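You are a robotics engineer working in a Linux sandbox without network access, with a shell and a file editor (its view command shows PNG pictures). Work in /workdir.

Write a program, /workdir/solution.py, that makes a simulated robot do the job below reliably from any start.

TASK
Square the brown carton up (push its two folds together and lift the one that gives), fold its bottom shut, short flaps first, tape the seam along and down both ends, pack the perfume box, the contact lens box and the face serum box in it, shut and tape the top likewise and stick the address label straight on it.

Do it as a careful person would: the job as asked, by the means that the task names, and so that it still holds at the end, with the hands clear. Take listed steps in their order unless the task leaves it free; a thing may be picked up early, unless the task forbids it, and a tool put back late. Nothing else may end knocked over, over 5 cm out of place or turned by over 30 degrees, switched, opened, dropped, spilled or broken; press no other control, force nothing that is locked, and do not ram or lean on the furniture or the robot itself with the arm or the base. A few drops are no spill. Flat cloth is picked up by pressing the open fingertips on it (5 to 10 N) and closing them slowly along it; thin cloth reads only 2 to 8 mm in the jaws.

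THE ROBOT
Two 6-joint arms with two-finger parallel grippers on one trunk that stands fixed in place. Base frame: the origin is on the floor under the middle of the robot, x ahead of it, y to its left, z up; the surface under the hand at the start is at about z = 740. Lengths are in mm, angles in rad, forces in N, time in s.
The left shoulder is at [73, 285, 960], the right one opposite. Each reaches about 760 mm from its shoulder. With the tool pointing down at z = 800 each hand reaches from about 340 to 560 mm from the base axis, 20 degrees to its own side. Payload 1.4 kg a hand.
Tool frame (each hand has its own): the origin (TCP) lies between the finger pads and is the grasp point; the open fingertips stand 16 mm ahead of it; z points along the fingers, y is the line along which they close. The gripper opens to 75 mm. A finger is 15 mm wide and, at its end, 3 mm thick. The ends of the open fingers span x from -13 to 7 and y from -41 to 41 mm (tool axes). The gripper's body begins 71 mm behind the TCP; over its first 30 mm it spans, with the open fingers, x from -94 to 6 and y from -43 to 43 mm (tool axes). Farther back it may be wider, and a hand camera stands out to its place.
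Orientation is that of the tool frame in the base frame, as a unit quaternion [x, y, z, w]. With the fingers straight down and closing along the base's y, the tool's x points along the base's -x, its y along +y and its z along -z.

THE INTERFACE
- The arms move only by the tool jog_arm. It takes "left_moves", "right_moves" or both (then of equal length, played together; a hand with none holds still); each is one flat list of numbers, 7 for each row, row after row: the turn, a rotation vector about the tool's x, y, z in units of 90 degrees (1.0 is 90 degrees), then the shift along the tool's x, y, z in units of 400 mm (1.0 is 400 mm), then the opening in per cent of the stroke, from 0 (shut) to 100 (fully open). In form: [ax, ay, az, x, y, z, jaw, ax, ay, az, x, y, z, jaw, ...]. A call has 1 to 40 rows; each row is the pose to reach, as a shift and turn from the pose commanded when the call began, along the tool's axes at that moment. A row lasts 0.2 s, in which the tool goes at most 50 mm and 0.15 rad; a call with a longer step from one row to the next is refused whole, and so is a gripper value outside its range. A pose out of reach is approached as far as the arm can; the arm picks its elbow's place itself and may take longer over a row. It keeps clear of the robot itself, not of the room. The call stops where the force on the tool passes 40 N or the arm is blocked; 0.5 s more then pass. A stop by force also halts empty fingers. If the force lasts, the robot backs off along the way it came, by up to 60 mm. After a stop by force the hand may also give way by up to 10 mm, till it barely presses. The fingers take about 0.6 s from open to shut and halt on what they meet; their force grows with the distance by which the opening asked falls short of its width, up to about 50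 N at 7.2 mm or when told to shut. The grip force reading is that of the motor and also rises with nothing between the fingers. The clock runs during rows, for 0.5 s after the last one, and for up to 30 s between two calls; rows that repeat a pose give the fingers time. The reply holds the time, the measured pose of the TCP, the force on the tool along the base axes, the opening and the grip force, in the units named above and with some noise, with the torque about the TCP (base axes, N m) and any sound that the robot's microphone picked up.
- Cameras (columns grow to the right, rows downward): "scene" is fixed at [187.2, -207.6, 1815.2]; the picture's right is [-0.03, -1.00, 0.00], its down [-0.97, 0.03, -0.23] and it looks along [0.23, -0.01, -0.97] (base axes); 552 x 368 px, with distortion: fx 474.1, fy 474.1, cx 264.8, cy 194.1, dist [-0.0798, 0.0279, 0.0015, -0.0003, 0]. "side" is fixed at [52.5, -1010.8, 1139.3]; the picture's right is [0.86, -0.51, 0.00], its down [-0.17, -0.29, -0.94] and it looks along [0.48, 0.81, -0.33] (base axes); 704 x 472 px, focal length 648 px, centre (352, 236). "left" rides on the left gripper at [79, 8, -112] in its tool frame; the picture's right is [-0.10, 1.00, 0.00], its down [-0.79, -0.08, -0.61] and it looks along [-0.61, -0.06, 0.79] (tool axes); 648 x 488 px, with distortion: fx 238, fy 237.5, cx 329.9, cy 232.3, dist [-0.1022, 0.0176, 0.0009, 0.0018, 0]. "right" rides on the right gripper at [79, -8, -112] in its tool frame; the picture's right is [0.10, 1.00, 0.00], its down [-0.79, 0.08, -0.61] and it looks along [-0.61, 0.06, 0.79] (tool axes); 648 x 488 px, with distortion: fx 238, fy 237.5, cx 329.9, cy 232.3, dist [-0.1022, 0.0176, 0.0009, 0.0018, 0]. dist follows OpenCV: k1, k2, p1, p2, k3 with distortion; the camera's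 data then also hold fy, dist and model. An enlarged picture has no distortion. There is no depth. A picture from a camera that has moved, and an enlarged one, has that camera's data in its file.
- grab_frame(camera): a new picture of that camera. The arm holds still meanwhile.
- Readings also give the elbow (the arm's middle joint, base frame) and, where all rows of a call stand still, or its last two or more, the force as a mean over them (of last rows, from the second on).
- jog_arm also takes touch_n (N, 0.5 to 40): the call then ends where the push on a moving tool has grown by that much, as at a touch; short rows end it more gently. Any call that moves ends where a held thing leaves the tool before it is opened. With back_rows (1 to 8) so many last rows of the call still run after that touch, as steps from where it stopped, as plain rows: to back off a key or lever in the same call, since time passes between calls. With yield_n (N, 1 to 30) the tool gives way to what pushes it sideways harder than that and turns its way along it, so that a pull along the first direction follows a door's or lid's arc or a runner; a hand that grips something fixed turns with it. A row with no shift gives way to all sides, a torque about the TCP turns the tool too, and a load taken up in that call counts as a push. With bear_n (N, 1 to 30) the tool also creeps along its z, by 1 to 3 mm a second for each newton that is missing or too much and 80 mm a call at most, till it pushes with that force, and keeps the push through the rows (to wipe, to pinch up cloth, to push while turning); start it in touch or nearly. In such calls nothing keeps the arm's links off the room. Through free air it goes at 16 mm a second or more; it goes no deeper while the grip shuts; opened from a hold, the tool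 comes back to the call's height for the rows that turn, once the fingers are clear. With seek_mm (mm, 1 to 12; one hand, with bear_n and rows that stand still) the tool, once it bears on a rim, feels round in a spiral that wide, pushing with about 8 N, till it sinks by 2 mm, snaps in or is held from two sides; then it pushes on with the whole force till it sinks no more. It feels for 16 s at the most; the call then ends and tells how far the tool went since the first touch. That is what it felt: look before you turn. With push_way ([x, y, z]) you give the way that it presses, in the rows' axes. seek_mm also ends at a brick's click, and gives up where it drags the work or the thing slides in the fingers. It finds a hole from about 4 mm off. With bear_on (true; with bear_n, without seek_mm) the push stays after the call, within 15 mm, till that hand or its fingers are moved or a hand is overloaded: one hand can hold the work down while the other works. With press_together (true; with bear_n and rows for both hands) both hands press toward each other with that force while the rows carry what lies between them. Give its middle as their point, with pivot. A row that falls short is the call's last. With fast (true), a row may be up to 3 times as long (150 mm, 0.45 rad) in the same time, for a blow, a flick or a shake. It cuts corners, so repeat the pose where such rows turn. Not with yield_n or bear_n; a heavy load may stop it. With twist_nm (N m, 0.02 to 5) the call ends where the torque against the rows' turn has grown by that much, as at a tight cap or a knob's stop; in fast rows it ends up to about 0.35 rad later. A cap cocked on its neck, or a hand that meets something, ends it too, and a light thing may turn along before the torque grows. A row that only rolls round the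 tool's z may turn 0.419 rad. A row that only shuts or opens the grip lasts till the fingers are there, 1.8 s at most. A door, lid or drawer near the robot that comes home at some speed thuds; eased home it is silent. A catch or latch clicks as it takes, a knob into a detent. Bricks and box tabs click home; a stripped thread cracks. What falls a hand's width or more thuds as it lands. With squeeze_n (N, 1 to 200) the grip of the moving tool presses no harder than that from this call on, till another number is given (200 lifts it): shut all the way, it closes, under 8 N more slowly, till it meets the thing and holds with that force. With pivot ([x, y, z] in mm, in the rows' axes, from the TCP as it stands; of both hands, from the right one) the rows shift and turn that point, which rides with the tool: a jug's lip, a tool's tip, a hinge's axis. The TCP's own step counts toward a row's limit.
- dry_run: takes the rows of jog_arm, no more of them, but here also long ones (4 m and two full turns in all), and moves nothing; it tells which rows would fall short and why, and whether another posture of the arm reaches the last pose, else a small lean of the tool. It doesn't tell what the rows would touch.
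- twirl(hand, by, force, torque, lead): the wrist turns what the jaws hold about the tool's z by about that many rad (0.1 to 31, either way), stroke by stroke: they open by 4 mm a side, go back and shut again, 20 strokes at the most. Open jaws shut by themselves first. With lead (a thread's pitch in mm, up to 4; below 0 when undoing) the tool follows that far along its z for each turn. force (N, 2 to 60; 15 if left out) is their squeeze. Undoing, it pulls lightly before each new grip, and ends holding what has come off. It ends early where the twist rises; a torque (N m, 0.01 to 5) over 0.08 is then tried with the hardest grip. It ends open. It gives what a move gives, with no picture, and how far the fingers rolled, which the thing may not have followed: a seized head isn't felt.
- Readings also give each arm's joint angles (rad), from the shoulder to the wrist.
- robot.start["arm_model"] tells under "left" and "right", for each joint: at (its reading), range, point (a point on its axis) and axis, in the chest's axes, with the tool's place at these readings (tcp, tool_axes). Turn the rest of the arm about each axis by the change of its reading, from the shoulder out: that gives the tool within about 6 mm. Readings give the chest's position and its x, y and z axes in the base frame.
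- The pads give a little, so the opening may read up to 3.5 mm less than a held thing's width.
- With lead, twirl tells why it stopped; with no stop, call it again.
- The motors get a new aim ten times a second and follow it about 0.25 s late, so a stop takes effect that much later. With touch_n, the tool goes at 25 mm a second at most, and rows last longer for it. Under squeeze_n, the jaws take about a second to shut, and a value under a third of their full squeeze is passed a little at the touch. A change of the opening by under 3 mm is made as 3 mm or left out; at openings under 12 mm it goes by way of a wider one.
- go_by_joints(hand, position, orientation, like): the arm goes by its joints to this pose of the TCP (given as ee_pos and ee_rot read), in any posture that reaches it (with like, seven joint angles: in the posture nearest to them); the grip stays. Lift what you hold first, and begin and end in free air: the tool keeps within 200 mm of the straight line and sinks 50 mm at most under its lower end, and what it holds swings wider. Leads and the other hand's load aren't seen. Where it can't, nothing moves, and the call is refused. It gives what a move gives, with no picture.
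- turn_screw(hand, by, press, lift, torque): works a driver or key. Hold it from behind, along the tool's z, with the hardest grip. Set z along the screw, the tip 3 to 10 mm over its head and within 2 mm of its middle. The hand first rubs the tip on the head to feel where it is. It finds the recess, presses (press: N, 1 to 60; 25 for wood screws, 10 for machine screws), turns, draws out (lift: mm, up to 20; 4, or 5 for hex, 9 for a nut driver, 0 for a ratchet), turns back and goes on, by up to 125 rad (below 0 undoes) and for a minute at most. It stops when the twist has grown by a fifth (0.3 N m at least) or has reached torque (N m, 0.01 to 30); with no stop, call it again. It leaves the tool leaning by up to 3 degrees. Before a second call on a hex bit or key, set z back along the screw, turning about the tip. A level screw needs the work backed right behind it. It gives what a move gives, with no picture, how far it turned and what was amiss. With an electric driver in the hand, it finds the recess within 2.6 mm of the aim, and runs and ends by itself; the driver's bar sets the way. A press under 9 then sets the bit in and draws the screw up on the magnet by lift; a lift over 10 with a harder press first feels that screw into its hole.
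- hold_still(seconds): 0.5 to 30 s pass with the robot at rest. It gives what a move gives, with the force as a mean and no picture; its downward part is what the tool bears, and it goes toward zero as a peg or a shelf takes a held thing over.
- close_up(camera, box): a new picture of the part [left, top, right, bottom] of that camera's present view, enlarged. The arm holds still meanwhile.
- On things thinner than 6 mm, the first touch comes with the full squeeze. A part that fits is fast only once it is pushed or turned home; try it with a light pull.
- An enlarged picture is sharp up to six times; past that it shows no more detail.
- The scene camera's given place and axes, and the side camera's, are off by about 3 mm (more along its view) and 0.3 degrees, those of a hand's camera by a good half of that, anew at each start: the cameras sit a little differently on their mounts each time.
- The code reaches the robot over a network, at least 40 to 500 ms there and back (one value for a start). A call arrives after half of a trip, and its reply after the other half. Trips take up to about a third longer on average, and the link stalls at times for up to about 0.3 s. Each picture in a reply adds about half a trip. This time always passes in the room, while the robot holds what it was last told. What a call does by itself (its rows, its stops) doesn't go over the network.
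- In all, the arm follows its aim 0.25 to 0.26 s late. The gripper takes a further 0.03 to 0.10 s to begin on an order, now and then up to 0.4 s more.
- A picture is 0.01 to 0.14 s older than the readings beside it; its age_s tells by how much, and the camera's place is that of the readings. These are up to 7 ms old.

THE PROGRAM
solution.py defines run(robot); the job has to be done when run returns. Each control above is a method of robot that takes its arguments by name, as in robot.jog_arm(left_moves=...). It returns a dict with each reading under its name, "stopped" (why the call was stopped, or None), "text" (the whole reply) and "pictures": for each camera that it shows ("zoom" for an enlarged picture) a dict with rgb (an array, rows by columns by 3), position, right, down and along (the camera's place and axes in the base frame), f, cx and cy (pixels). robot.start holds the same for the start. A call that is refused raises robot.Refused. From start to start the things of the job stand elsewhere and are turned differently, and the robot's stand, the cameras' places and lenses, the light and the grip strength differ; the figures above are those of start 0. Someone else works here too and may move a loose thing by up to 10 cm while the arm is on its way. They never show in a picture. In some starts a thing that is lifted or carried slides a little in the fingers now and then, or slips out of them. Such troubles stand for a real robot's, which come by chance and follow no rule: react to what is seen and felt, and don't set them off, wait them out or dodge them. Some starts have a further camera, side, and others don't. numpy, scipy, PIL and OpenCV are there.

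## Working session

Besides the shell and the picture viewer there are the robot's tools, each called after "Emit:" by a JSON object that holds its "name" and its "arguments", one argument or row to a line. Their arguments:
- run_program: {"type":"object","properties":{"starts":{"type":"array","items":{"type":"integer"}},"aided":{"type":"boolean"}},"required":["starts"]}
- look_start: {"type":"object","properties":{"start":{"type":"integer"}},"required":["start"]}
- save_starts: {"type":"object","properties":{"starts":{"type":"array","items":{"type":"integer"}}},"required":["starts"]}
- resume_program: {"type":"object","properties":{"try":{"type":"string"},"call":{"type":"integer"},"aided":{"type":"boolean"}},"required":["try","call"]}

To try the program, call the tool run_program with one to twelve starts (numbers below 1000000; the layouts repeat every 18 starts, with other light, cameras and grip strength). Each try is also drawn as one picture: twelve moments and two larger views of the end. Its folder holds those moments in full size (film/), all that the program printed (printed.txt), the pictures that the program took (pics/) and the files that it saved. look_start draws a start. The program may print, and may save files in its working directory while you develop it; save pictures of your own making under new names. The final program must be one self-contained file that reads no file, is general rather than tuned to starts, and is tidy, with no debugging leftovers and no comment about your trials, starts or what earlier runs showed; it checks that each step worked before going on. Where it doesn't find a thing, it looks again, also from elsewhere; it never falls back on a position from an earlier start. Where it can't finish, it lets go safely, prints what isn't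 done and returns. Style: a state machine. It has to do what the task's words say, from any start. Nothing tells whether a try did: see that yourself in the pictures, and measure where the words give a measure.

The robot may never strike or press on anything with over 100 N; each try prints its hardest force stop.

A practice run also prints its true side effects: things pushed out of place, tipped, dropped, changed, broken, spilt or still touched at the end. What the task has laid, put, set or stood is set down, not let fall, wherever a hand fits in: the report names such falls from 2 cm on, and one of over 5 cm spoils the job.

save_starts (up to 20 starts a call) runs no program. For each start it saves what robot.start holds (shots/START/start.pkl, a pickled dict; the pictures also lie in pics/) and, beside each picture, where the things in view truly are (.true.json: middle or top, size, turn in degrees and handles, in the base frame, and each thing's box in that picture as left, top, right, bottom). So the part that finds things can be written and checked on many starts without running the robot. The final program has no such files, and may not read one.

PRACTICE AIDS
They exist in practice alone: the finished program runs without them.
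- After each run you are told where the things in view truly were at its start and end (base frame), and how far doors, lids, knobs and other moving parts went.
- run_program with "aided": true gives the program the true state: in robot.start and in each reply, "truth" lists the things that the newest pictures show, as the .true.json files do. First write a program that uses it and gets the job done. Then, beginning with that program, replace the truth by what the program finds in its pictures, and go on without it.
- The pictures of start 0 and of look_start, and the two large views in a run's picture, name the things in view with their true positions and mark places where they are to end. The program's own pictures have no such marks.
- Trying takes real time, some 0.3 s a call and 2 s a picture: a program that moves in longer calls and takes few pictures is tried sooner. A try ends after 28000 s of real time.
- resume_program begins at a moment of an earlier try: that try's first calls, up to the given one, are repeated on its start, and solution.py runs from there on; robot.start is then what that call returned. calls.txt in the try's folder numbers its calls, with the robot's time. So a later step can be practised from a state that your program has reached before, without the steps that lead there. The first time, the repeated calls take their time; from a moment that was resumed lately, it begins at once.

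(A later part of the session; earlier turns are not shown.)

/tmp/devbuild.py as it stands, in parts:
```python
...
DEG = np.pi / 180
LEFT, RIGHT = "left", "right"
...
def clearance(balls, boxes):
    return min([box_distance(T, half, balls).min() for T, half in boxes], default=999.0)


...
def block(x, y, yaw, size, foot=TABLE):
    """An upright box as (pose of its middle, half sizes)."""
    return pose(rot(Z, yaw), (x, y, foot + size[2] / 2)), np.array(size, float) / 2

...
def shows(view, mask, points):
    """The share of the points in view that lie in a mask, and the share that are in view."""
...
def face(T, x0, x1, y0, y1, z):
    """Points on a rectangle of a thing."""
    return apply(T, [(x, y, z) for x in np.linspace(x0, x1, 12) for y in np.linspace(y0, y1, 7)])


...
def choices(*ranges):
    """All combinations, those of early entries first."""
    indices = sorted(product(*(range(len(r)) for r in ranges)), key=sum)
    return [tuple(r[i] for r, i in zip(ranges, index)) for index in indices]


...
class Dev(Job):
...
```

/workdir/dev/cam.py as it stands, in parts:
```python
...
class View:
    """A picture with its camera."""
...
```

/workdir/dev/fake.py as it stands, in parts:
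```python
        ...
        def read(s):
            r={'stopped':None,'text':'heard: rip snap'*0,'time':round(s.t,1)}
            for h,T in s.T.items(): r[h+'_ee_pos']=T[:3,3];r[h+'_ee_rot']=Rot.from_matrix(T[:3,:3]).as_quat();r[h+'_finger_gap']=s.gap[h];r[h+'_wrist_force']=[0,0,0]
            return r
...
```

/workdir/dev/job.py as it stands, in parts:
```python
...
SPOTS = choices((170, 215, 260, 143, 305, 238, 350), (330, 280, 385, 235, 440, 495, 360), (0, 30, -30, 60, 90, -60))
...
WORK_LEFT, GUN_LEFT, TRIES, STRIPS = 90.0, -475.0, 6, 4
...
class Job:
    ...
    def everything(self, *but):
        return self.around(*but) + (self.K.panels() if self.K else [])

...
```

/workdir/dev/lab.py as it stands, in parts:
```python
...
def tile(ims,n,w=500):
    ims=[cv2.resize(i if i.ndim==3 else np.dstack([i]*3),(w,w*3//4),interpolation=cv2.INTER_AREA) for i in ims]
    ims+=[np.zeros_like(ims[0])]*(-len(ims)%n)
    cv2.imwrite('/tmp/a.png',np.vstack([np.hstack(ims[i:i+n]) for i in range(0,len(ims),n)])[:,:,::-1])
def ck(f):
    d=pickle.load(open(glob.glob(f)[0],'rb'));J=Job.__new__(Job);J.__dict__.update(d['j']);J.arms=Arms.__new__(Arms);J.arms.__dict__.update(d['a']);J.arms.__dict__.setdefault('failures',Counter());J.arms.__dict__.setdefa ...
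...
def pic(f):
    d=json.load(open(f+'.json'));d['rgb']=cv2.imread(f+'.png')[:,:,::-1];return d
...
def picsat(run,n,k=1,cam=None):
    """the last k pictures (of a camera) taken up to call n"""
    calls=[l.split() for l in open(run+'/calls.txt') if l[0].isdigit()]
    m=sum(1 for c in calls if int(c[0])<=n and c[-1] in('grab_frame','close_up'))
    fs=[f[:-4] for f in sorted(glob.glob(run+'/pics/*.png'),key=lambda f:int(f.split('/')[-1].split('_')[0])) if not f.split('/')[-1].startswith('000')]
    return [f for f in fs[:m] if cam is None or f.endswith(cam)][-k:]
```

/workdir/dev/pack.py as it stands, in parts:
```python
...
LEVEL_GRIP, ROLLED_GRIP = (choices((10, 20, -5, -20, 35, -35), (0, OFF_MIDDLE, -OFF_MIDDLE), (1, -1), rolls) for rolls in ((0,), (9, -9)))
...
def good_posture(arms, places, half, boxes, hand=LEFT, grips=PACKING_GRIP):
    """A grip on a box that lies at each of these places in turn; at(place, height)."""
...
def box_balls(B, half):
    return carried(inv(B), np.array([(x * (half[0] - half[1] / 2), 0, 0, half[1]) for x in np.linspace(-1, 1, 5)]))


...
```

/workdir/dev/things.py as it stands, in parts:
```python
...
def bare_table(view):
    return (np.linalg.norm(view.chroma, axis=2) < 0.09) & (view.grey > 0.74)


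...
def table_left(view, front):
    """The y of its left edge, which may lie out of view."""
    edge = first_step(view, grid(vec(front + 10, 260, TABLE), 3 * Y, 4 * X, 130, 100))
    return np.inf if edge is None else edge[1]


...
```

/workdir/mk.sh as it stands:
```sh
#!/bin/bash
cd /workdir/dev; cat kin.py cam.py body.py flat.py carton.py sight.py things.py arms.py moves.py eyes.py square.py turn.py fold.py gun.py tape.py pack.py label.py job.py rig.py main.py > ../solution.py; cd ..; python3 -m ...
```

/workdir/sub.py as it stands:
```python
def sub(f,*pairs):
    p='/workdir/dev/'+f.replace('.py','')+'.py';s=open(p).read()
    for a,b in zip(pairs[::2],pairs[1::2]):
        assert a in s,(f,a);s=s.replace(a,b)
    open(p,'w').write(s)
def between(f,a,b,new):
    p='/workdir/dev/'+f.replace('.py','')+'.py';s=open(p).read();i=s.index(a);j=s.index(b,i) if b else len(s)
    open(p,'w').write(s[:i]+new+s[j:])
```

View /tmp/a.png

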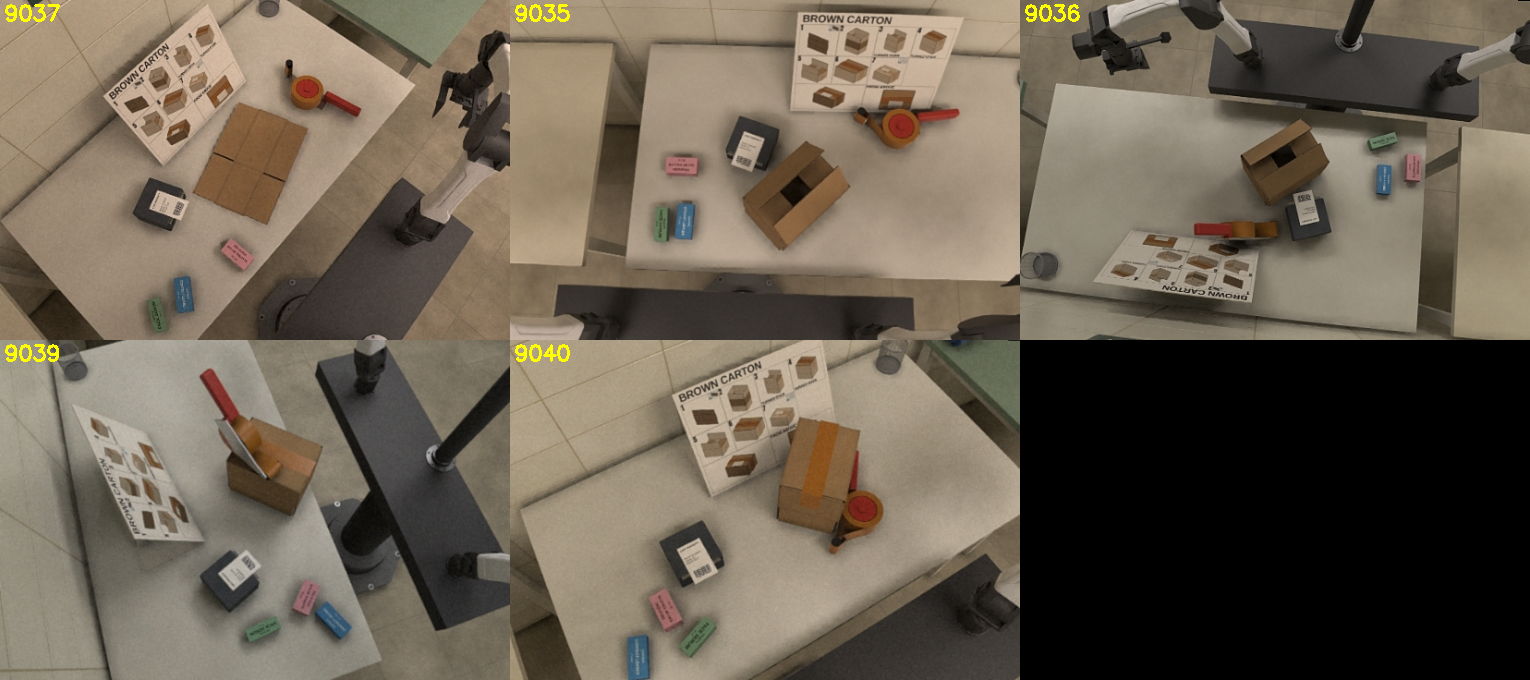

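```bash
cd /workdir; cat dev/lab.py; grep -n "def table_left" -B2 -A22 dev/*.py | cut -d- -f3- | cut -c1-150; grep -n "def bare_table" -A16 dev/*.py| cut -d- -f3-; grep -n "^SPOTS" -A2 dev/*.py; grep -n "def shows" -A10 dev/*.py | cut -d- -f3-; ls runs/119_start9037/pics | tail -8; ls runs/119_start9037/*.ck
```

```text
"""offline: all modules, ideal arms"""
import os,sys,types,numpy as np
os.makedirs('/tmp/fake',exist_ok=True);_d=os.getcwd();os.chdir('/tmp/fake')
_src=open('/workdir/solution.py').read()
exec(compile(_src,'solution.py','exec'),globals());os.chdir(_d)
import pickle,json,glob
class _R: start=pickle.load(open('/workdir/shots/8/start.pkl','rb'))
a=Arms(_R())
def truth(i):
    T={}
    for f in glob.glob(f'/workdir/shots/{i}/pics/*.true.json'):
        for t in json.load(open(f))['things']: T[t['name']]=t
    return T
def seen(f):
    (rgb,fo,c,T,white),K=pickle.load(open(f,'rb'))
    v=View(dict(rgb=rgb,f=fo[0],fy=fo[1],cx=c[0]+.5,cy=c[1]+.5),T,white)
    return Sight(v,np.zeros(rgb.shape[:2],bool),False),K
def tile(ims,n,w=500):
    ims=[cv2.resize(i if i.ndim==3 else np.dstack([i]*3),(w,w*3//4),interpolation=cv2.INTER_AREA) for i in ims]
    ims+=[np.zeros_like(ims[0])]*(-len(ims)%n)
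    cv2.imwrite('/tmp/a.png',np.vstack([np.hstack(ims[i:i+n]) for i in range(0,len(ims),n)])[:,:,::-1])
def ck(f):
    d=pickle.load(open(glob.glob(f)[0],'rb'));J=Job.__new__(Job);J.__dict__.update(d['j']);J.arms=Arms.__new__(Arms);J.arms.__dict__.update(d['a']);J.arms.__dict__.setdefault('failures',Counter());J.arms.__dict__.setdefault('park',a.park);'edges' in d['j'] and J.__dict__.update(front=J.edges is not None and J.edges[0]);return J
def why(arms,hand,steps,gap,others=None):
    for n,(T,avoid,touch) in enumerate(steps):
        q,m=arms.solve(hand,T);b=arms.balls(hand,T,gap);depth=(b[:,:3]-T[:3,3])@T[:3,2]+b[:,3];hind=(depth<-12)|(np.arange(len(b))>=2*len(FINGER))
        def w(bs,bx):
            if not bx: return '-'
            D=np.array([box_distance(*x,bs) for x in bx]);i,j=np.unravel_index(D.argmin(),D.shape);return f'{D.min():.0f}(box{i},ball{j})'
        print(' ',n,f'reach {m/DEG*2-6:.0f} j{np.minimum(q-Q_LOW,Q_HIGH-q).argmin()}','avoid',w(b,avoid),'touch',w(b[hind],touch+[TOP]),f'own {arms.own_room(hand,T,b):.0f}','' if others is None else round(ball_clearance(b,others)-10))
_choose=choose
def explain(f):
    global choose
    def c(arms,hand,at,options,steps,gap,enough,others=None):
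        p=_choose(arms,hand,at,options,steps,gap,enough,others);print(hand,p.at and p.at.args,round(p.spare,1));p.at and why(arms,hand,steps(p.at),gap,others);return p
    choose=c
    try: return f()
    finally: choose=_choose
def pic(f):
    d=json.load(open(f+'.json'));d['rgb']=cv2.imread(f+'.png')[:,:,::-1];return d
def handview(run,f,gap):
    d=pickle.load(open(sorted(glob.glob(run+'/*.ck'),key=lambda f:int(f[:-3].split('_')[-1]))[-1],'rb'));A=Arms.__new__(Arms);A.__dict__.update(d['a'])
    h=f.split('_')[-1];mount=d['e']['mount'][h];D=pic(f);raw=View(D,white=np.ones(3)).T@inv(mount);T=A.true(h,raw)
    v=View(D,T@mount);v.mount=mount;v.hidden=own_hand(v,gap);return v,T
def picsat(run,n,k=1,cam=None):
    """the last k pictures (of a camera) taken up to call n"""
    calls=[l.split() for l in open(run+'/calls.txt') if l[0].isdigit()]
    m=sum(1 for c in calls if int(c[0])<=n and c[-1] in('grab_frame','close_up'))
    fs=[f[:-4] for f in sorted(glob.glob(run+'/pics/*.png'),key=lambda f:int(f.split('/')[-1].split('_')[0])) if not f.split('/')[-1].startswith('000')]
    return [f for f in fs[:m] if cam is None or f.endswith(cam)][-k:]


dev/things.py:50:def table_left(view, front):
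    """The y of its left edge, which may lie out of view."""
    edge = first_step(view, grid(vec(front + 10, 260, TABLE), 3 * Y, 4 * X, 130, 100))
    return np.inf if edge is None else edge[1]


def guess_good(view, name):
    """A box's pose and half sizes, roughly."""
    colour, size = GOODS[name]
    mask, (a, b) = view.mask(colour), size[:2] / 2
    parts = [(mask, oblong(-a, a, -b, b), 1.6), (mask, oblong(-a - 20, a + 20, -b - 20, b + 20), -1.2)]
    B, value = Plan(view, TABLE + size[2] * 0.7, 2.5, (150, -480), (720, 520)).match(parts, np.arange(0, 180, 6) * DEG)
    whole = shows(view, mask, face(B, -a, a, -b, b, size[2]))[1] > 0.95
    return (pose(B[:3, :3], (*B[:2, 3], TABLE + size[2] / 2)), size / 2) if value > 0.3 and whole else None


def on_end(B):
    return B[2, 2] < 0.5


def fit_box(view, name, B, half):
    """A box moved to where its outline fits, and the share of that which was found."""
    edges = box_edges(np.zeros(3), half, apply(inv(B), view.T[:3, 3]), 3.0)
dev/things.py:24:def bare_table(view):
    return (np.linalg.norm(view.chroma, axis=2) < 0.09) & (view.grey > 0.74)


def first_step(view, points):
    """The first long, straight and sharp step from the table's colour to another one, along rows of points that run outward."""
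    px = view.project(points)
    seen = view.inside(px, 2)
    if view.hidden is not None:
        seen &= view.at(view.hidden.astype(np.uint8), px) == 0
    logs = cv2.blur(np.log(view.at(view.level, px) + 0.02), (1, 5))
    plain = (np.ptp(logs, axis=2) < 0.25) & (logs.mean(2) > -1) & seen
    counted = plain[:, :-9] & plain[:, 2:-7] & seen[:, 9:]
    change = np.linalg.norm(logs[:, 3:] - logs[:, :-3], axis=2)
    sharp = counted & (change[:, 3:-3] > 0.04 + 1.2 * (change[:, :-6] + change[:, 6:]))
    votes = cv2.dilate(sharp.astype(np.uint8), np.ones((1, 3))).sum(0)
    long = votes > np.maximum(0.35 * counted.sum(0), 35)
dev/job.py:12:SPOTS = choices((170, 215, 260, 143, 305, 238, 350), (330, 280, 385, 235, 440, 495, 360), (0, 30, -30, 60, 90, -60))
dev/job.py-13-RIGHTING_PLACES = choices((380, 440, 320), (-490, -430, -550), (0, -30, 30))
dev/job.py-14-LOOKOUTS = ((LEFT, (380, 170)), (RIGHT, (420, -450)), (RIGHT, (400, -180)), (LEFT, (400, -20)))
dev/things.py:10:def shows(view, mask, points):
    """The share of the points in view that lie in a mask, and the share that are in view."""
    px = view.project(points)
    px = px[view.inside(px, 1)].round().astype(int)
    if view.hidden is not None:
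        px = px[~view.hidden[px[:, 1], px[:, 0]]]
    return mask[px[:, 1], px[:, 0]].sum() / max(len(px), 1), len(px) / len(points)


def face(T, x0, x1, y0, y1, z):
    """Points on a rectangle of a thing."""
209_scene.json
209_scene.png
210_zoom.json
210_zoom.png
213_zoom.json
213_zoom.png
214_zoom.json
214_zoom.png
runs/119_start9037/calibrate_23.ck
runs/119_start9037/calibrate_41.ck
runs/119_start9037/calibrate_5.ck
runs/119_start9037/clear_table_115.ck
runs/119_start9037/clear_table_133.ck
runs/119_start9037/clear_table_151.ck
runs/119_start9037/clear_table_169.ck
runs/119_start9037/clear_table_187.ck
runs/119_start9037/clear_table_52.ck
runs/119_start9037/clear_table_75.ck
runs/119_start9037/clear_table_95.ck
runs/119_start9037/find_flat_0.ck
```

```bash
cd /workdir; cat > /tmp/t.py <<'E'
exec(open('/workdir/dev/lab.py').read())
run='runs/119_start9037'
J=ck(run+'/clear_table_75.ck')
fs=picsat(run,95,8)
print(fs)
ims=[]
for f in fs:
    if not f.endswith('scene') and not f.endswith('zoom'): continue
    try:
        v=View(pic(f))
    except Exception as e: print(f,e); continue
    print(f,v.rgb.shape,J.front,table_left(v,J.front))
    ims+= [v.rgb, bare_table(v).astype(np.uint8)*255]
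tile(ims[:6],2,500)
E
python3 /tmp/t.py; grep -n "def views" -A22 dev/job.py | cut -d- -f2-; sed -n 40,50p dev/things.py; grep -n "class View" -A40 dev/cam.py | cut -d- -f2-
```

```text
['runs/119_start9037/pics/105_scene', 'runs/119_start9037/pics/106_zoom', 'runs/119_start9037/pics/107_scene', 'runs/119_start9037/pics/108_zoom', 'runs/119_start9037/pics/109_scene', 'runs/119_start9037/pics/110_zoom', 'runs/119_start9037/pics/111_scene', 'runs/119_start9037/pics/112_zoom']
runs/119_start9037/pics/105_scene (368, 552, 3) 310.0 458.0
runs/119_start9037/pics/106_zoom (372, 552, 3) 310.0 inf
runs/119_start9037/pics/107_scene (368, 552, 3) 310.0 458.0
runs/119_start9037/pics/108_zoom (372, 552, 3) 310.0 inf
runs/119_start9037/pics/109_scene (368, 552, 3) 310.0 458.0
runs/119_start9037/pics/110_zoom (372, 552, 3) 310.0 inf
runs/119_start9037/pics/111_scene (368, 552, 3) 310.0 458.0
runs/119_start9037/pics/112_zoom (372, 552, 3) 310.0 inf
104:    def views(self):
        """Pictures to search in: the scene camera's, then the hand cameras' from several places."""
        self.park()
        yield self.eyes.look("scene")
        for hand, (x, y) in LOOKOUTS:
            with suppress(Trouble):
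                self.eyes.go_looking(hand, vec(x, y, TABLE), -Z, (330, 280), self.everything())
                view = self.eyes.look(hand)
                self.park()
                yield view

    def find(self, what, guess):
        for view in self.views():
            found = guess(view)
            if found is not None:
                return view, found
        raise Trouble(f"I can't find the {what}")

    def see_flat(self):
        view, C = self.find("flat carton", guess_flat)
        C, share = fit_flat(self.eyes.closer(view, apply(C, (75, 0, 10)), 190), C)
        if share < 0.4:
            raise Trouble("the flat carton's edges aren't clear")
    long = votes > np.maximum(0.35 * counted.sum(0), 35)
    return points[0, long.argmax() + 6] if long.any() else None


def table_front(view):
    """The x of the table's front edge."""
    edge = first_step(view, grid(vec(400, -700, TABLE), -3 * X, 4 * Y, 95, 290))
    return edge if edge is None else edge[0]


def table_left(view, front):
10:class View:
    """A picture with its camera."""

    def __init__(self, data, T=None, white=None):
        self.rgb = np.ascontiguousarray(data["rgb"])
        self.f = vec(data["f"], data.get("fy", data["f"]))
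        self.c = vec(data["cx"], data["cy"]) - 0.5
        self.dist = np.zeros(5) if data.get("dist") is None else np.array(data["dist"], float)
        self.T = pose(frame(data["along"], np.array(data["right"])), data["position"]) if T is None else T
        self.size = self.rgb.shape[1::-1]
        self.white = self.table_white() if white is None else white
        self.level = cv2.GaussianBlur(self.rgb.astype(np.float32), (0, 0), 0.8) / self.white.astype(np.float32)
        logs = np.log(self.level + 0.02)
        self.chroma = logs[..., :2] - logs[..., 1:]
        self.grey = self.level.mean(2)
        self.hidden = self.mount = None

    def table_white(self):
        """The colour of the table top: the commonest bright, nearly grey one."""
        px = self.project(grid(vec(200, -750, TABLE), 8 * X, 8 * Y, 70, 150).reshape(-1, 3))
        px = px[self.inside(px)].round().astype(int)
        rgb = cv2.blur(self.rgb, (3, 3)).astype(float) + 1
        c = rgb[px[:, 1], px[:, 0]] if len(px) > 500 else rgb[::4, ::4].reshape(-1, 3)
        c = c[c[:, 1] > 0.7 * np.percentile(c[:, 1], 90)]
        chroma = np.log(c[:, :2] / c[:, 1:])
        grey = (np.abs(chroma - (0.02, 0.1)) < (0.13, 0.19)).all(1)
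        return np.median(c[grey] if grey.sum() > 30 else c, 0)

    def mask(self, colour, darkest=0.12):
        return (np.linalg.norm(self.chroma - np.float32(colour[:2]), axis=2) < colour[2]) & (self.grey > darkest)

    def project(self, points, T=None):
        T = self.T if T is None else T
        p = (np.asarray(points, float) - T[:3, 3]) @ T[:3, :3]
        depth = np.maximum(p[..., 2], 1.0)
        x, y = np.clip(p[..., 0] / depth, -4, 4), np.clip(p[..., 1] / depth, -4, 4)
        k1, k2, p1, p2, k3 = self.dist
        r2 = x * x + y * y
        k = 1 + r2 * (k1 + r2 * (k2 + r2 * k3))
        u = x * k + 2 * p1 * x * y + p2 * (r2 + 2 * x * x)
        v = y * k + p1 * (r2 + 2 * y * y) + 2 * p2 * x * y
```

View /tmp/a.png

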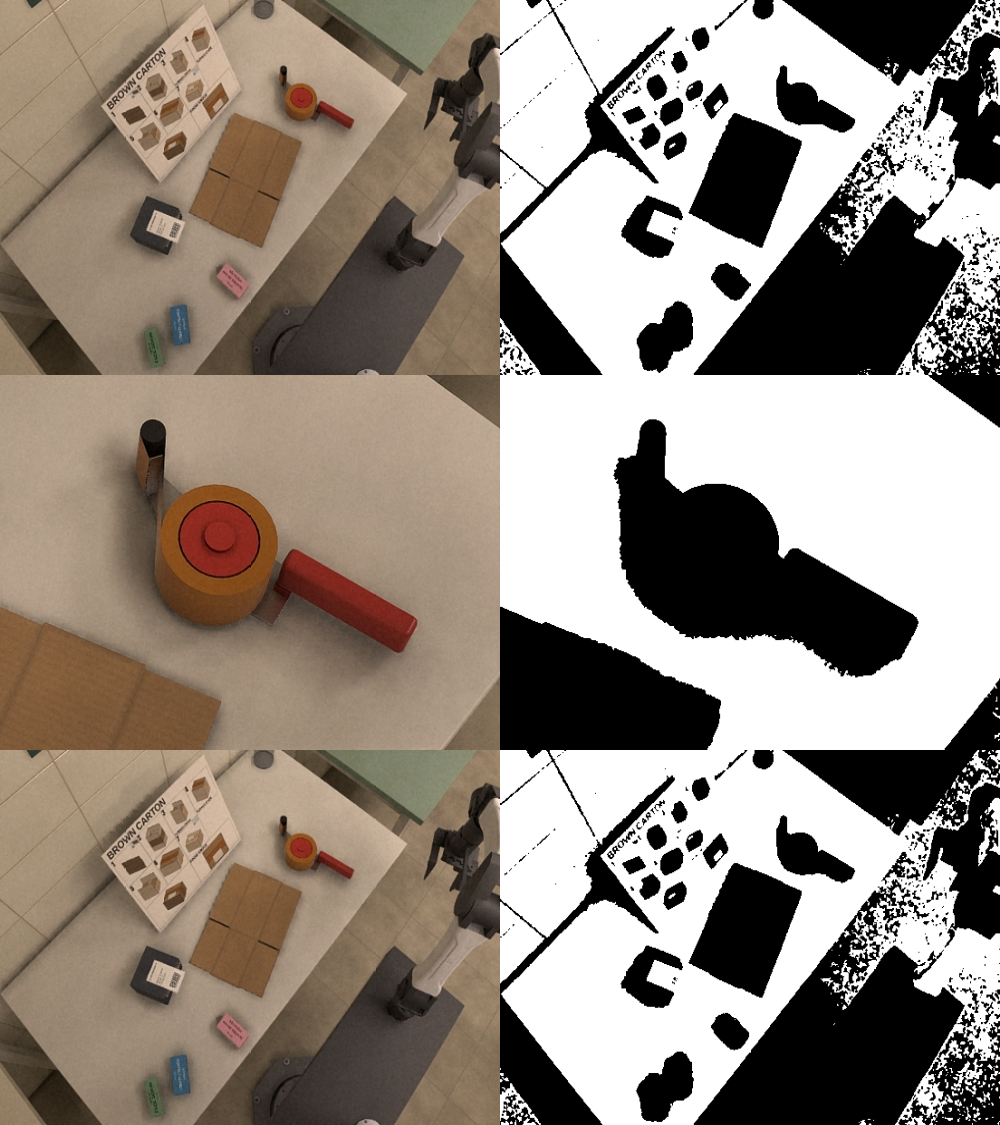

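```bash
cd /workdir; cat > /tmp/t.py <<'E'
exec(open('/workdir/dev/lab.py').read())
run='runs/119_start9037'
J=ck(run+'/clear_table_75.ck')
v=View(pic(run+'/pics/105_scene'))
name='perfume box'
name=[n for n in J.goods if 'perf' in n][0]
B,half=J.goods[name]; boxes=J.everything(name)
for T,h in boxes: print(T[:3,3].round(), np.round(h), round(np.degrees(np.arctan2(T[1,0],T[0,0]))))
bare=bare_table(v)
print(WORK_LEFT, half)
for y,x,yaw in SPOTS:
    S=block(x,y,yaw*DEG+1e-9,2*half)[0]
    ground = face(S, -half[0] - 8, half[0] + 8, -half[1] - 8, half[1] + 8, -half[2])
    t=(ground[:, 1].min() > WORK_LEFT + 20, ground[:,1].max()<458, ground[:, 0].min() > J.front)
    if all(t):
        c=clearance(box_balls(S, half), boxes)
        if c>10: print(y,x,yaw,np.round(shows(v,bare,ground),2),round(c))
E
python3 /tmp/t.py
```

```text
[ 987. -210.  940.] [250. 270. 200.] 0
[434. 308. 757.] [46. 17. 17.] 151
[420. 220. 753.] [48. 22. 13.] 142
[ 539. -538.  769.] [155.  64.  29.] 10
[648.  81. 778.] [60. 59. 38.] 22
[618.  68. 815.] [50. 30.  3.] 22
[ 528. -149.  742.] [105.  50.   2.] -72
[ 584. -321.  744.] [75. 47.  2.] -72
[ 574. -292.  751.] [105.  50.   2.] 108
[ 519. -121.  748.] [75. 47.  2.] 108
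[ 444. -177.  742.] [102.  38.   2.] -72
[ 502. -347.  744.] [72. 38.  2.] -72
[ 490. -319.  751.] [102.  38.   2.] 108
[ 438. -147.  748.] [72. 38.  2.] 108
[ 613. -122.  742.] [102.  38.   2.] -72
[ 665. -295.  744.] [72. 38.  2.] -72
[ 659. -265.  751.] [102.  38.   2.] 108
[600. -95. 748.] [72. 38.  2.] 108
90.0 [44. 23. 18.]
170 385 -30 [0.9 1. ] 11
143 385 0 [1. 1.] 17
143 495 0 [1. 1.] 12
350 495 0 [0.8 1. ] 11
350 495 -30 [0.8 1. ] 27
350 495 -60 [0.9 1. ] 13
```

```bash
cd /workdir; grep -n "^def best" -A16 dev/*.py | cut -d- -f3-; grep -n "^def choices" -A6 dev/*.py | cut -d- -f3-; grep -n "def clear_table" -A32 dev/job.py | cut -d- -f2-; cat > /tmp/t.py <<'E'
exec(open('/workdir/dev/lab.py').read())
import time
run='runs/119_start9037'
J=ck(run+'/clear_table_75.ck')
v=View(pic(run+'/pics/105_scene'))
name=[n for n in J.goods if 'perf' in n][0]
B,half=J.goods[name]; boxes=J.everything(name)
bare=bare_table(v)
t0=time.time();op=[]
for y,x,yaw in choices(range(140,421,20),range(240,581,20),(0, 30, -30, 60, 90, -60)):
    S=block(x,y,yaw*DEG+1e-9,2*half)[0]
    ground = face(S, -half[0] - 8, half[0] + 8, -half[1] - 8, half[1] + 8, -half[2])
    if ground[:, 1].min() > WORK_LEFT + 20 and ground[:,1].max()<458 and ground[:, 0].min() > J.front and np.prod(shows(v,bare,ground))>0.9:
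        c=clearance(box_balls(S, half), boxes)
        if c>23: op.append((y,x,yaw,c))
print(len(op),time.time()-t0)
t0=time.time()
for y,x,yaw,c in op:
    r=[]
    for end in (0,180):
        S=block(x,y,(yaw+end)*DEG+1e-9,2*half)[0]
        r+=[round(good_posture(J.arms,[S],half,boxes).spare-4), round(good_posture(J.arms,[B,S],half,boxes,LEFT,LEVEL_GRIP).spare)]
    if max(min(r[:2]),min(r[2:]))>-3: print(y,x,yaw,round(c),r)
print(time.time()-t0)
E
python3 /tmp/t.py
```

```text
dev/job.py:18:def best(candidates, spare, enough=2.0):
    """The first candidate with enough room, else the one with most, and that room. The demand eases as the search goes on."""
    top = None, -np.inf
    for n, candidate in enumerate(candidates):
        value = spare(candidate)
        if value > top[1]:
            top = candidate, value
        if top[1] >= enough - min(0.08 * n, 4):
            break
    return top


def least(*spares):
    """The least of some rooms, which are worked out only as long as there is hope."""
    value = np.inf
    for spare in spares:
        value = min(value, spare())
dev/moves.py:7:def choices(*ranges):
    """All combinations, those of early entries first."""
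    indices = sorted(product(*(range(len(r)) for r in ranges)), key=sum)
    return [tuple(r[i] for r, i in zip(ranges, index)) for index in indices]


def score(arms, hand, steps, gap, others, enough, beat):
416:    def clear_table(self):
        """Moves the boxes and the gun out of the carton's way."""
        for name, (B, half) in self.goods.items():
            if B[1, 3] - np.abs(B[1, :3]) @ half < WORK_LEFT or on_end(B):
                self.attempt(f"move the {name} aside")
                self.put_aside(name)
                self.see_good(name)
                return self.clear_table
        self.ready_gun()
        return self.lay_ready

    def lay_ready(self):
        """Slides the flat carton to where it can be squared and stood up."""
        self.see_flat()
        arms, K, boxes = self.arms, self.K, self.around()

        def standing_spare(N):
            squared = opened(flat_frame(N), 85)
            return flap_spare(arms, squared, tumbled(squared), boxes)

        spares = lambda N: squaring_spare(arms, N, boxes), standing_spare
        here = least(*[partial(spare, K) for spare in spares])
        if here >= 0:
            return self.square
        goal, room = self.place(K, FLAT_PLACES, *spares, lambda N: max(sliding_spare(arms, K, N, boxes) + 5, 3), enough=7)
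        if here >= min(room, 0) - 2 * self.counts["slide the carton"]:
            return self.square
        self.attempt("slide the carton")
        N = self.stage(goal, sliding_spare)
        slide(arms, K, N, boxes)
        self.K = N
        return self.lay_ready

214 0.33460545539855957
180 520 60 33 [4, 8, 4, 8]
180 520 90 26 [4, 8, 4, 8]
180 540 60 38 [4, 8, 4, 8]
200 520 60 23 [4, 8, 4, 8]
180 540 90 23 [4, 8, 4, 8]
200 520 90 26 [4, 8, 4, 8]
200 540 60 41 [4, 8, 4, 8]
200 540 90 40 [4, 8, 4, 8]
200 560 60 42 [4, 8, 4, 8]
220 520 90 26 [4, 8, 4, 8]
220 540 60 32 [4, 8, 4, 8]
200 560 90 32 [4, 8, 4, 8]
220 540 90 46 [4, 8, 4, 8]
220 560 60 51 [4, 8, 4, 8]
240 520 90 23 [4, 8, 4, 8]
240 540 60 30 [4, 8, 4, 8]
220 560 90 50 [4, 8, 4, 8]
220 580 60 53 [4, 8, 4, 6]
240 540 90 41 [4, 8, 4, 8]
240 560 60 50 [4, 8, 4, 8]
260 540 60 35 [4, 8, 4, 8]
240 560 90 60 [4, 8, 4, 8]
240 580 60 70 [4, 8, 4, 8]
260 540 90 35 [4, 8, 4, 8]
260 560 60 53 [4, 8, 4, 8]
280 540 60 37 [3, 8, 3, 8]
260 560 90 55 [4, 8, 4, 8]
260 580 60 73 [4, 8, 4, 8]
280 540 90 35 [4, 8, 4, 8]
280 560 60 54 [2, 8, 2, 8]
300 540 60 27 [-2, 8, -2, 5]
280 560 90 55 [4, 8, 4, 8]
280 580 60 72 [1, 8, 1, 8]
300 540 90 35 [4, 8, 4, 8]
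300 560 90 55 [4, 8, 4, 8]
320 540 90 35 [4, 8, 4, 8]
320 540 -60 37 [-1, 8, -1, 5]
320 560 90 55 [4, 8, 4, 8]
340 520 -60 30 [4, 8, 4, 8]
340 540 90 35 [4, 8, 4, 8]
360 500 -60 23 [4, 8, 4, 8]
360 520 90 24 [4, 8, 4, 8]
380 500 90 27 [4, 8, 4, 8]
320 560 -60 54 [-2, 8, -2, 5]
340 540 -60 47 [4, 8, 4, 8]
340 560 90 55 [4, 8, 4, 8]
360 520 -60 40 [4, 8, 4, 8]
360 540 90 41 [4, 8, 4, 8]
380 500 -60 39 [4, 8, 4, 8]
380 520 90 38 [4, 8, 4, 8]
400 500 90 44 [4, 8, 4, 8]
340 560 -60 64 [3, 8, 3, 8]
360 540 -60 57 [4, 8, 4, 8]
360 560 90 59 [4, 8, 4, 8]
380 520 -60 52 [4, 8, 4, 8]
380 540 90 52 [4, 8, 4, 8]
400 520 90 54 [4, 8, 4, 8]
340 580 -60 82 [2, 8, 2, 8]
360 560 -60 74 [4, 8, 4, 8]
380 540 -60 67 [4, 8, 4, 8]
380 560 90 68 [4, 8, 4, 8]
400 540 90 66 [4, 8, 4, 8]
360 580 -60 92 [4, 8, 4, 8]
380 560 -60 84 [4, 8, 4, 8]
400 560 90 80 [4, 8, 4, 8]
380 580 -60 102 [4, 8, 4, 8]
25.3420627117157
```

```bash
cd /workdir; cat > /tmp/e.py <<'E'
from sub import *
sub('job','''SPOTS = choices((170, 215, 260, 143, 305, 238, 350), (330, 280, 385, 235, 440, 495, 360), (0, 30, -30, 60, 90, -60))
''','''SPOTS = (choices((170, 215, 260, 143, 305, 238, 350), (330, 280, 385, 235, 440, 495, 360), (0, 30, -30, 60, 90, -60))
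         + choices((240, 280, 200, 330, 380, 410), (535, 515, 470, 560, 410, 305, 255), (90, 60, -60, 0)))
''')
E
PYTHONPATH=. python3 /tmp/e.py; tail -45 runs/119_start9035/log.txt | cut -c1-190; sed -n '/def see_gun/,/def see_label/p' dev/job.py | head -150
```

```text
  . seen 403 -142 S yaw 44 skew 89 [43 87 44 87] 0.93
  . see gun 0.84 0.62
tape n=426 t=695 cpu=96
  . see gun 0.84 0.61
  . gun [ 620.9 -473.9  741.7] 0.43 1.0
  . gun [ 621.9 -474.6  741.2] 0.43 1.0
!! tape the fingers missed the tape gun's handle ['ready_gun', 'shove', 'shove_gun', 'grasp_gun'] 442
  . TROUBLE tape the fingers missed the tape gun's handle
  . seen 403 -142 S yaw 44 skew 89 [42 87 44 87] 0.92
  . see gun 0.84 0.61
tape n=454 t=723 cpu=101
  . see gun 0.85 0.61
  . gun [ 626.9 -476.2  741. ] 0.43 1.0
  . gun [ 627.6 -477.9  741.3] 0.43 1.0
   TEXT[469] stopped in row 1 (right hand): the force on the tool passed its limit at 40 N (the readings are from after the stop); the commanded pose is now the measured one
!! tape stopped in row 1 (right hand): the force on the tool passed its limit at 40 N (the readings are from after the stop) ['ready_gun', 'shove', 'shove_gun', 'grasp_gun', 'grip', 'p', 'pl
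  . TROUBLE tape stopped in row 1 (right hand): the force on the tool passed its limit at 40 N (the readings are from after the stop)
  . seen 403 -142 S yaw 44 skew 89 [43 87 43 87] 0.92
  . see gun 0.84 0.62
tape n=481 t=749 cpu=106
  . see gun 0.84 0.62
  . gun [ 629.4 -478.2  741.1] 0.42 1.0
  . gun [ 630.2 -479.4  741.7] 0.44 1.0
!! tape the fingers missed the tape gun's handle ['ready_gun', 'shove', 'shove_gun', 'grasp_gun'] 497
  . TROUBLE tape the fingers missed the tape gun's handle
  . seen 403 -142 S yaw 44 skew 89 [43 87 44 87] 0.93
  . see gun 0.84 0.62
tape n=509 t=776 cpu=111
  . see gun 0.84 0.62
  . gun [ 641.3 -486.1  740. ] 0.26 1.0
!! tape the tape gun isn't where it was ['ready_gun', 'shove', 'shove_gun', 'grasp_gun'] 515
  . TROUBLE tape the tape gun isn't where it was
  . seen 403 -142 S yaw 44 skew 89 [42 87 43 87] 0.92
  . see gun 0.84 0.63
tape n=527 t=799 cpu=117
  . see gun 0.84 0.62
  . gun [ 643.8 -486.8  740. ] 0.26 1.0
!! tape the tape gun isn't where it was ['ready_gun', 'shove', 'shove_gun', 'grasp_gun'] 533
  . TROUBLE tape the tape gun isn't where it was
  . seen 403 -142 S yaw 44 skew 89 [43 87 43 87] 0.92
  . see gun 0.84 0.63
tape n=545 t=821 cpu=122
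!! tape I didn't manage to tape the bottom ['attempt'] 545
  . TROUBLE tape I didn't manage to tape the bottom
END 827.6 taping the bottom, packing the face serum box, packing the contact lens box, packing the perfume box, taping the top, the label, putting the tape gun back
    def see_gun(self):
        view, G = self.find("tape gun", guess_gun)
        view = self.eyes.closer(view, apply(G, (0, 0, 30)), 160)
        fitted, share = fit_gun(view, G)
        self.G = fitted if share > 0.3 else G
        note("see gun", share, gun_likeness(view, self.G))
        fallen = fit_fallen_gun(view) if share < 0.6 and self.gun_home is not None else None
        if fallen is not None and gun_likeness(view, fallen) > gun_likeness(view, self.G) + 0.1:
            self.G = fallen

    def see_label(self):
```

```bash
cd /workdir; cat dev/gun.py
```

```text
# ---------------------------------------------------------------- the tape gun

# The gun's frame: origin on the table under its middle as it lies on its side, x toward its nose, z along the roll's axis.
ROLL, ROLLER, BLADE, GUN_WEIGHT = vec(36, 7, 54), vec(142, -52, 28), vec(131, -27, 28), (vec(30, 0, 26), 5.5)
HANDLE, HANDLE_GAP, CORE, ROLL_RIM = (vec(-92, -20, 29), vec(63, 10.5, 13.5)), (15, 30), 36.2, 54.6
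GUN_BALLS = np.array([(36 + 30 * np.cos(a), 7 + 30 * np.sin(a), z, 24) for a in np.arange(8) * np.pi / 4 for z in (20, 38)]
                     + [(x, -20, 29, 15) for x in (-140, -115, -90, -65, -40)] + [(100, -22, z, 14) for z in (12, 42)]
                     + [(142, -52, z, 12) for z in (12, 28, 44)] + [(122, -36, z, 12) for z in (12, 44)], float)
TAPING_GRIP = pose(frame(vec(np.sin(17 * DEG), 0, -np.cos(17 * DEG)), X), (-52, -20, 24))
# Grips for moving it, as (way the camera faces, lean, place along the handle), and ways in which it may slide between the pads.
SHOVING_GRIPS = ((-1, 25, -58), (1, 17, -52), (-1, 35, -58), (-1, 15, -66), (1, 5, -60), (-1, 45, -58), (1, 28, -52), (-1, 53, -58),
                 (1, -10, -100), (1, -28, -100), (-1, -10, -125), (-1, -28, -125))
SLIDES = (0, 0), (0, 14), (0, 28), (-16, 0), (16, 0), (0, -14)
# Its handle, roll, roller with the tape's end, and the plate on its underside, each as the corners of a hull.
GUN_PARTS = [np.array([(*corner, z) for corner in corners for z in ends]) for corners, ends in (
    (oblong(-155, -29, -30.5, -9.5), (15.5, 42.5)), (disc(36, 7, ROLL_RIM), (4, 54)), (np.vstack([disc(142, -52, 12), (75, 45)]), (4, 54)),
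    (((-45, -6), (-45, -34), (140, -62), (148, -44), (50, 22)), (0,)))]
# How it can rest, each a quarter turn on from the one before: on its plate, on the roller, plate up, on the roll.
RESTS = [rot(Y, -tilt * DEG + 1e-9) @ rot(X, n * np.pi / 2 + 1e-9) for n, tilt in enumerate((0, 6.4, 0, 21.5))]
PLATE_UP = 2


def over_table(G):
    return apply(G, np.vstack(GUN_PARTS))[:, 2].min() - TABLE


def rest_of(G):
    return int(np.argmax([R[2] @ G[2, :3] for R in RESTS]))


def resting(G, rest):
    """The gun in one of its rests, with its handle where that is at G."""
    M = placed(rot(Z, np.arctan2(G[1, 0], G[0, 0]) + 1e-9) @ RESTS[rest], apply(G, HANDLE[0]), HANDLE[0])
    return shifted(M, -over_table(M) * Z)


def guess_gun(view):
    red, amber = view.mask(RED), view.mask(AMBER)
    parts = [(red, disc(36, 7, 34), 0.4), (red, oblong(-145, -40, -28, -12), 0.4), (amber, disc(36, 7, 54), 0.4)]
    G, value = Plan(view, TABLE + 45, 3.0, (200, -900), (850, -150)).match(parts, np.arange(-180, 180, 5) * DEG)
    return G if value > 0.6 else guess_handle(view)


def guess_handle(view):
    """The same from the handle, for a gun that is wholly in view, in whichever rest."""
    red, amber = view.mask(RED), view.mask(AMBER)
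    parts = [(red, oblong(-150, -50, -28, -12), 1), (red, oblong(-175, -50, -50, 10), -1), (amber, oblong(-20, 120, -80, 40), 1)]
    G, value = Plan(view, TABLE + 35, 3.0, (150, -900), (850, -100)).match(parts, np.arange(-180, 180, 5) * DEG)
    note("handle", value)
    return G if value > 0.5 and view.inside(view.project(apply(G, GUN_PARTS[1]))).all() else None


def gun_likeness(view, G):
    """How well the red and amber of a picture agree with the gun at G."""
    drawn = np.zeros(view.size[::-1], np.uint8)
    plate_hides = apply(inv(G), view.T[:3, 3])[2] < 0
    for part, shade in zip(GUN_PARTS[:3 + plate_hides], (1, 1, 1, 0)):
        cv2.fillConvexPoly(drawn, cv2.convexHull(view.project(apply(G, part)).astype(np.int32)), shade)
    seen = view.mask(RED) | view.mask(AMBER)
    return (drawn & seen).sum() / max((drawn | seen).sum(), 1)


def fit_gun(view, G, reaches=(14, 7, 4)):
    """The pose of the gun that lies on the table, and the share of its edges that were found.

    In a hand's picture its height is fitted too, since a stretched arm hangs lower than it reads.
    """
    def moved(x):
        return shifted(slid(G, x), x[3:].sum() * Z)

    edges = box_edges(*HANDLE, apply(inv(G), view.T[:3, 3]))
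    edges = [values[edges[0][:, 0] < -60] for values in edges] if rest_of(G) else joined_edges(ring_edges(ROLL, CORE), edges)
    size = (1, 1, 0.01) if view.mount is None else (1, 1, 0.01, 1)
    x, share, _ = fit_edges(view, edges, view.tint(RED), lambda x: inv(moved(x)) @ view.T, size, reaches, 0.08)
    return moved(x), share * (abs(over_table(moved(x))) < 11)


def fit_fallen_gun(view):
    """The gun in the rest that agrees best with a picture, if its handle is found."""
    G = guess_handle(view)
    fits = [] if G is None else [fit_gun(view, resting(G, rest), (24, 12, 6, 4))[0] for rest in range(4)]
    note("rests", [round(float(gun_likeness(view, M)), 2) for M in fits])
    return max(fits, key=partial(gun_likeness, view), default=None)


def fit_grip(view, grip, lifted):
    """The tool's pose in the frame of the gun that it holds, and the share of the roll's edges that were found.

    On the table the gun lies level; once lifted it may turn and slide between the pads.
    """
    free = (np.eye(6) * vec(0, 0.01, 0, 1, 1, 1))[[1, 3, 4, 5] if lifted else [3, 4, 5]]
    core = ring_edges(ROLL, CORE)
    for edges, reaches in ((core, (30, 16, 8)), (joined_edges(core, ring_edges(ROLL, ROLL_RIM)), (8, 4, 3))):
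        x, share, _ = fit_edges(view, edges, view.tint(RED), lambda x: nudged(grip, x @ free) @ view.mount,
                                np.ones(len(free)), reaches, 0.1)
        grip = nudged(grip, x @ free)
    return grip, share


def gun_box(G):
    return G @ pose(np.eye(3), (0, 0, 29)), vec(155, 64, 29)


def beside_gun(G, boxes):
    """The boxes but for those that the gun itself reaches into, which are drawn too large there."""
    return [box for box in boxes if clearance(carried(inv(G), GUN_BALLS), [box]) > TIGHT]


def holding_gun(arms, G, grip):
    """The aim at which the right hand holds the gun at G."""
    return arms.exerting(RIGHT, G @ grip, (apply(inv(grip), GUN_WEIGHT[0]), GUN_WEIGHT[1] * Z))


def check_grip(arms, eyes, grip):
    """How the gun sits in the hand now."""
    if not HANDLE_GAP[0] < arms.gap(RIGHT) < HANDLE_GAP[1]:
        arms.load[RIGHT] = None
        raise Trouble("the tape gun has left the hand")
    view, top = eyes.look(RIGHT), 0.2
    for start in [shifted(grip, vec(x, 0, z)) for x, z in SLIDES]:
        seen, share = fit_grip(view, start, True)
        if share > top and apart(seen, start)[1] < 20 * DEG:
            grip, top = seen, share
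        if top > 0.42:
            break
    arms.load[RIGHT] = carried(grip, GUN_BALLS)
    return grip


def grasp_gun(arms, eyes, G, grip, boxes):
    """Shuts the fingers on the handle. Returns where the gun lies and how it sits in the hand."""
    arms.grip(RIGHT, 55, squeeze_n=200)
    arms.travel(RIGHT, shifted(G @ grip, 70 * Z), boxes + [gun_box(G)], keep=15, guarded=False)
    for heights in ((48, 36), (24, 12, 0)):
        view = eyes.look(RIGHT)
        seen, share = fit_gun(view, G, (24, 12, 6, 3))
        G = seen if share > 0.3 else G
        there = coloured(view, RED, G @ pose(np.eye(3), HANDLE[0]), HANDLE[1]) > 0.75
        note("gun", G[:3, 3], share, coloured(view, RED, G @ pose(np.eye(3), HANDLE[0]), HANDLE[1]))
        if not there or not arms.lower(RIGHT, [shifted(G @ grip, up * Z) for up in heights], 60):
            raise Trouble("the tape gun isn't where it was")
    arms.settle({RIGHT: G @ grip})
    arms.grip(RIGHT, 0)
    arms.rest()
    if not HANDLE_GAP[0] < arms.gap(RIGHT) < HANDLE_GAP[1]:
        raise Trouble("the fingers missed the tape gun's handle")
    return G, fit_grip(eyes.look(RIGHT), grip, False)[0]


def slid_in_hand(grip):
    far, turn = apart(grip, TAPING_GRIP)
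    return far > 9 or turn > 10 * DEG


def take_gun(arms, eyes, G, boxes):
    """Lifts the gun for taping. Returns where it lay and how it sits in the hand."""
    G, grip = grasp_gun(arms, eyes, G, TAPING_GRIP, boxes)
    arms.load[RIGHT] = carried(grip, GUN_BALLS)
    for heights in ((0, 25), (90,)):
        arms.move(RIGHT, *[holding_gun(arms, shifted(G, up * Z), grip) for up in heights], speed=50)
        grip = check_grip(arms, eyes, grip)
        if slid_in_hand(grip):
            break
    note("grip", difference(TAPING_GRIP, grip) / vec(DEG, DEG, DEG, 1, 1, 1))
    return G, grip


def gun_spare(arms, G, boxes):
    """The room that the right hand has in lifting the gun from there for taping."""
    steps = [(holding_gun(arms, shifted(G, up * Z), TAPING_GRIP), boxes, []) for up in (0, 90)]
    return score(arms, RIGHT, steps, 55, None, 20, -np.inf) - 4


def shove_posture(arms, G, goal, boxes):
    """A grip on the handle with which the gun can be moved from G to the goal; at(gun, height)."""

    def at(option, gun, up=0):
        (flip, lean, x), roll = option
        R = rot(X, roll * DEG) @ frame(vec(np.sin(lean * DEG), 0, -np.cos(lean * DEG)), flip * X)
        return shifted(gun, up * Z) @ pose(R, (x, -20, 27))

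    options = [(grip, roll) for roll in (0, 12, -12, 24, -24, 34, -34) for grip in SHOVING_GRIPS]
    return choose(arms, RIGHT, at, options, lambda at: [(at(gun, up), boxes, []) for gun in (G, goal) for up in (0, 70)], 55, 8)


def shove_gun(arms, eyes, G, goal, boxes):
    """Moves the gun a short way, just clear of the table. Returns where it lay."""
    at = need(shove_posture(arms, G, goal, boxes), "move the tape gun")
    with trying(arms, RIGHT, at):
        G, grip = grasp_gun(arms, eyes, G, at(np.eye(4)), boxes)
        goal = shifted(goal, (G[2, 3] - goal[2, 3]) * Z)
        arms.move(RIGHT, *[holding_gun(arms, shifted(blend(G, goal, s), 4 * Z), grip) for s in (0, 0.5, 1)], speed=40, spin=0.3)
        arms.move(RIGHT, goal @ grip, speed=20)
    arms.grip(RIGHT, 50)
    arms.back_off(RIGHT, Z)
    return G


def tipping_way(G, moved, share):
    """The poses in which a standing gun is moved, and then tipped that share of the way on to its plate, always near the table."""
    way = [G, blend(G, moved, 0.5), *[blend(moved, resting(moved, 0), s) for s in np.linspace(0, share, 4)]]
    return [shifted(M, (2 - over_table(M)) * Z) for M in way]


def tipping_posture(arms, way, boxes):
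    """A grip from above on the roll of a standing gun; at(gun, height)."""
    G = way[0]

    def at(option, gun, up=0):
        pitch, end = option
        return shifted(gun @ inv(G) @ over(end * resting(G, 0)[:3, 0], apply(G, (*ROLL[:2], 29)) + 34 * Z, pitch), up * Z)

    def steps(at):
        stops = (way[-1], 0), (G, 0), (G, 70), *[(M, 0) for M in way[1:-1]]
        return [(at(M, up), beside_gun(M, boxes), [(M @ pose(np.eye(3), ROLLER), vec(13, 13, 28))]) for M, up in stops]

    return choose(arms, RIGHT, at, choices((0, 15, -15, 30, -30, 42, -42), (1, -1)), steps, 64, 8)


def tip_gun(arms, way, boxes):
    """Takes a standing gun along such a way and lets it settle."""
    at, G = need(tipping_posture(arms, way, boxes), "lay the tape gun on its side"), way[0]
    with trying(arms, RIGHT, at):
        arms.grip(RIGHT, STROKE, squeeze_n=200)
        arms.travel(RIGHT, at(G, 70), beside_gun(G, boxes) + [gun_box(G)], keep=15, guarded=False)
        arms.settle({RIGHT: at(G, 70)}, tries=1)
        if not arms.lower(RIGHT, [at(G, up) for up in (48, 36, 24, 12, 0)], 60):
            raise Trouble("the hand has met something on its way down to the tape gun")
        arms.grip(RIGHT, 0)
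        note("tipping", at.args, arms.gap(RIGHT))
        if arms.gap(RIGHT) < 45:
            raise Trouble("the fingers missed the tape gun's roll")
        arms.move(RIGHT, *[holding_gun(arms, M, inv(G) @ at(G)) for M in way], speed=40, spin=0.3)
    arms.grip(RIGHT, STROKE)
    arms.back_off(RIGHT)


def put_gun(arms, eyes, G, grip, boxes):
    """Lays the gun on its side at G, where it has lain before."""
    arms.travel(RIGHT, holding_gun(arms, shifted(G, 45 * Z), grip), beside_gun(G, boxes), keep=15, guarded=False, low=True)
    grip = check_grip(arms, eyes, grip)
    arms.move(RIGHT, holding_gun(arms, shifted(G, 3 * Z), grip), speed=50)
    arms.move(RIGHT, G @ grip, speed=20)
    arms.grip(RIGHT, 50)
    arms.load[RIGHT] = None
    arms.back_off(RIGHT, Z)
```

```bash
cd /workdir; cat dev/main.py; cat mc.sh; cat > dev/main.py <<'E'


def run(robot):
    Dev(robot, resume=('119_start9037', 75)).run()
E
./mk.sh; cp solution.py /tmp/devbuild.py
```

```text
def run(robot):
    J=Dev(robot);arms=J.arms;play=Arms.play;rng=np.random.default_rng(int(robot.start['right_ee_pos'][0]*100))
    plan=[(0,rng.uniform(.6,1)) if rng.random()<.7 else (1,rng.uniform(.35,.6))]
    def p(s,paths,jaws=None,**o):
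        names=[f.name for f in traceback.extract_stack()]
        if plan and s.load[RIGHT] is not None and J.grip is not None and RIGHT in paths and 'travel' in names and ('lay','put_gun')[plan[0][0]] in names:
            f=plan.pop()[1];n=max(1,int(len(paths[RIGHT])*f));play(s,{RIGHT:paths[RIGHT][:n]},jaws,**o)
            log('DROP',names[-4],round(f,2),(s.at(RIGHT)@inv(J.grip))[:3].round(1).tolist());s.grip(RIGHT,50);s.load[RIGHT]=None
            raise Stopped('test drop')
        return play(s,paths,jaws,**o)
    Arms.play=p
    J.run()
#!/bin/bash
cd /workdir; OMP_NUM_THREADS=1 python3 dev/fake.py "$@" > /tmp/mc.txt 2>&1; cat /tmp/mc.txt
```

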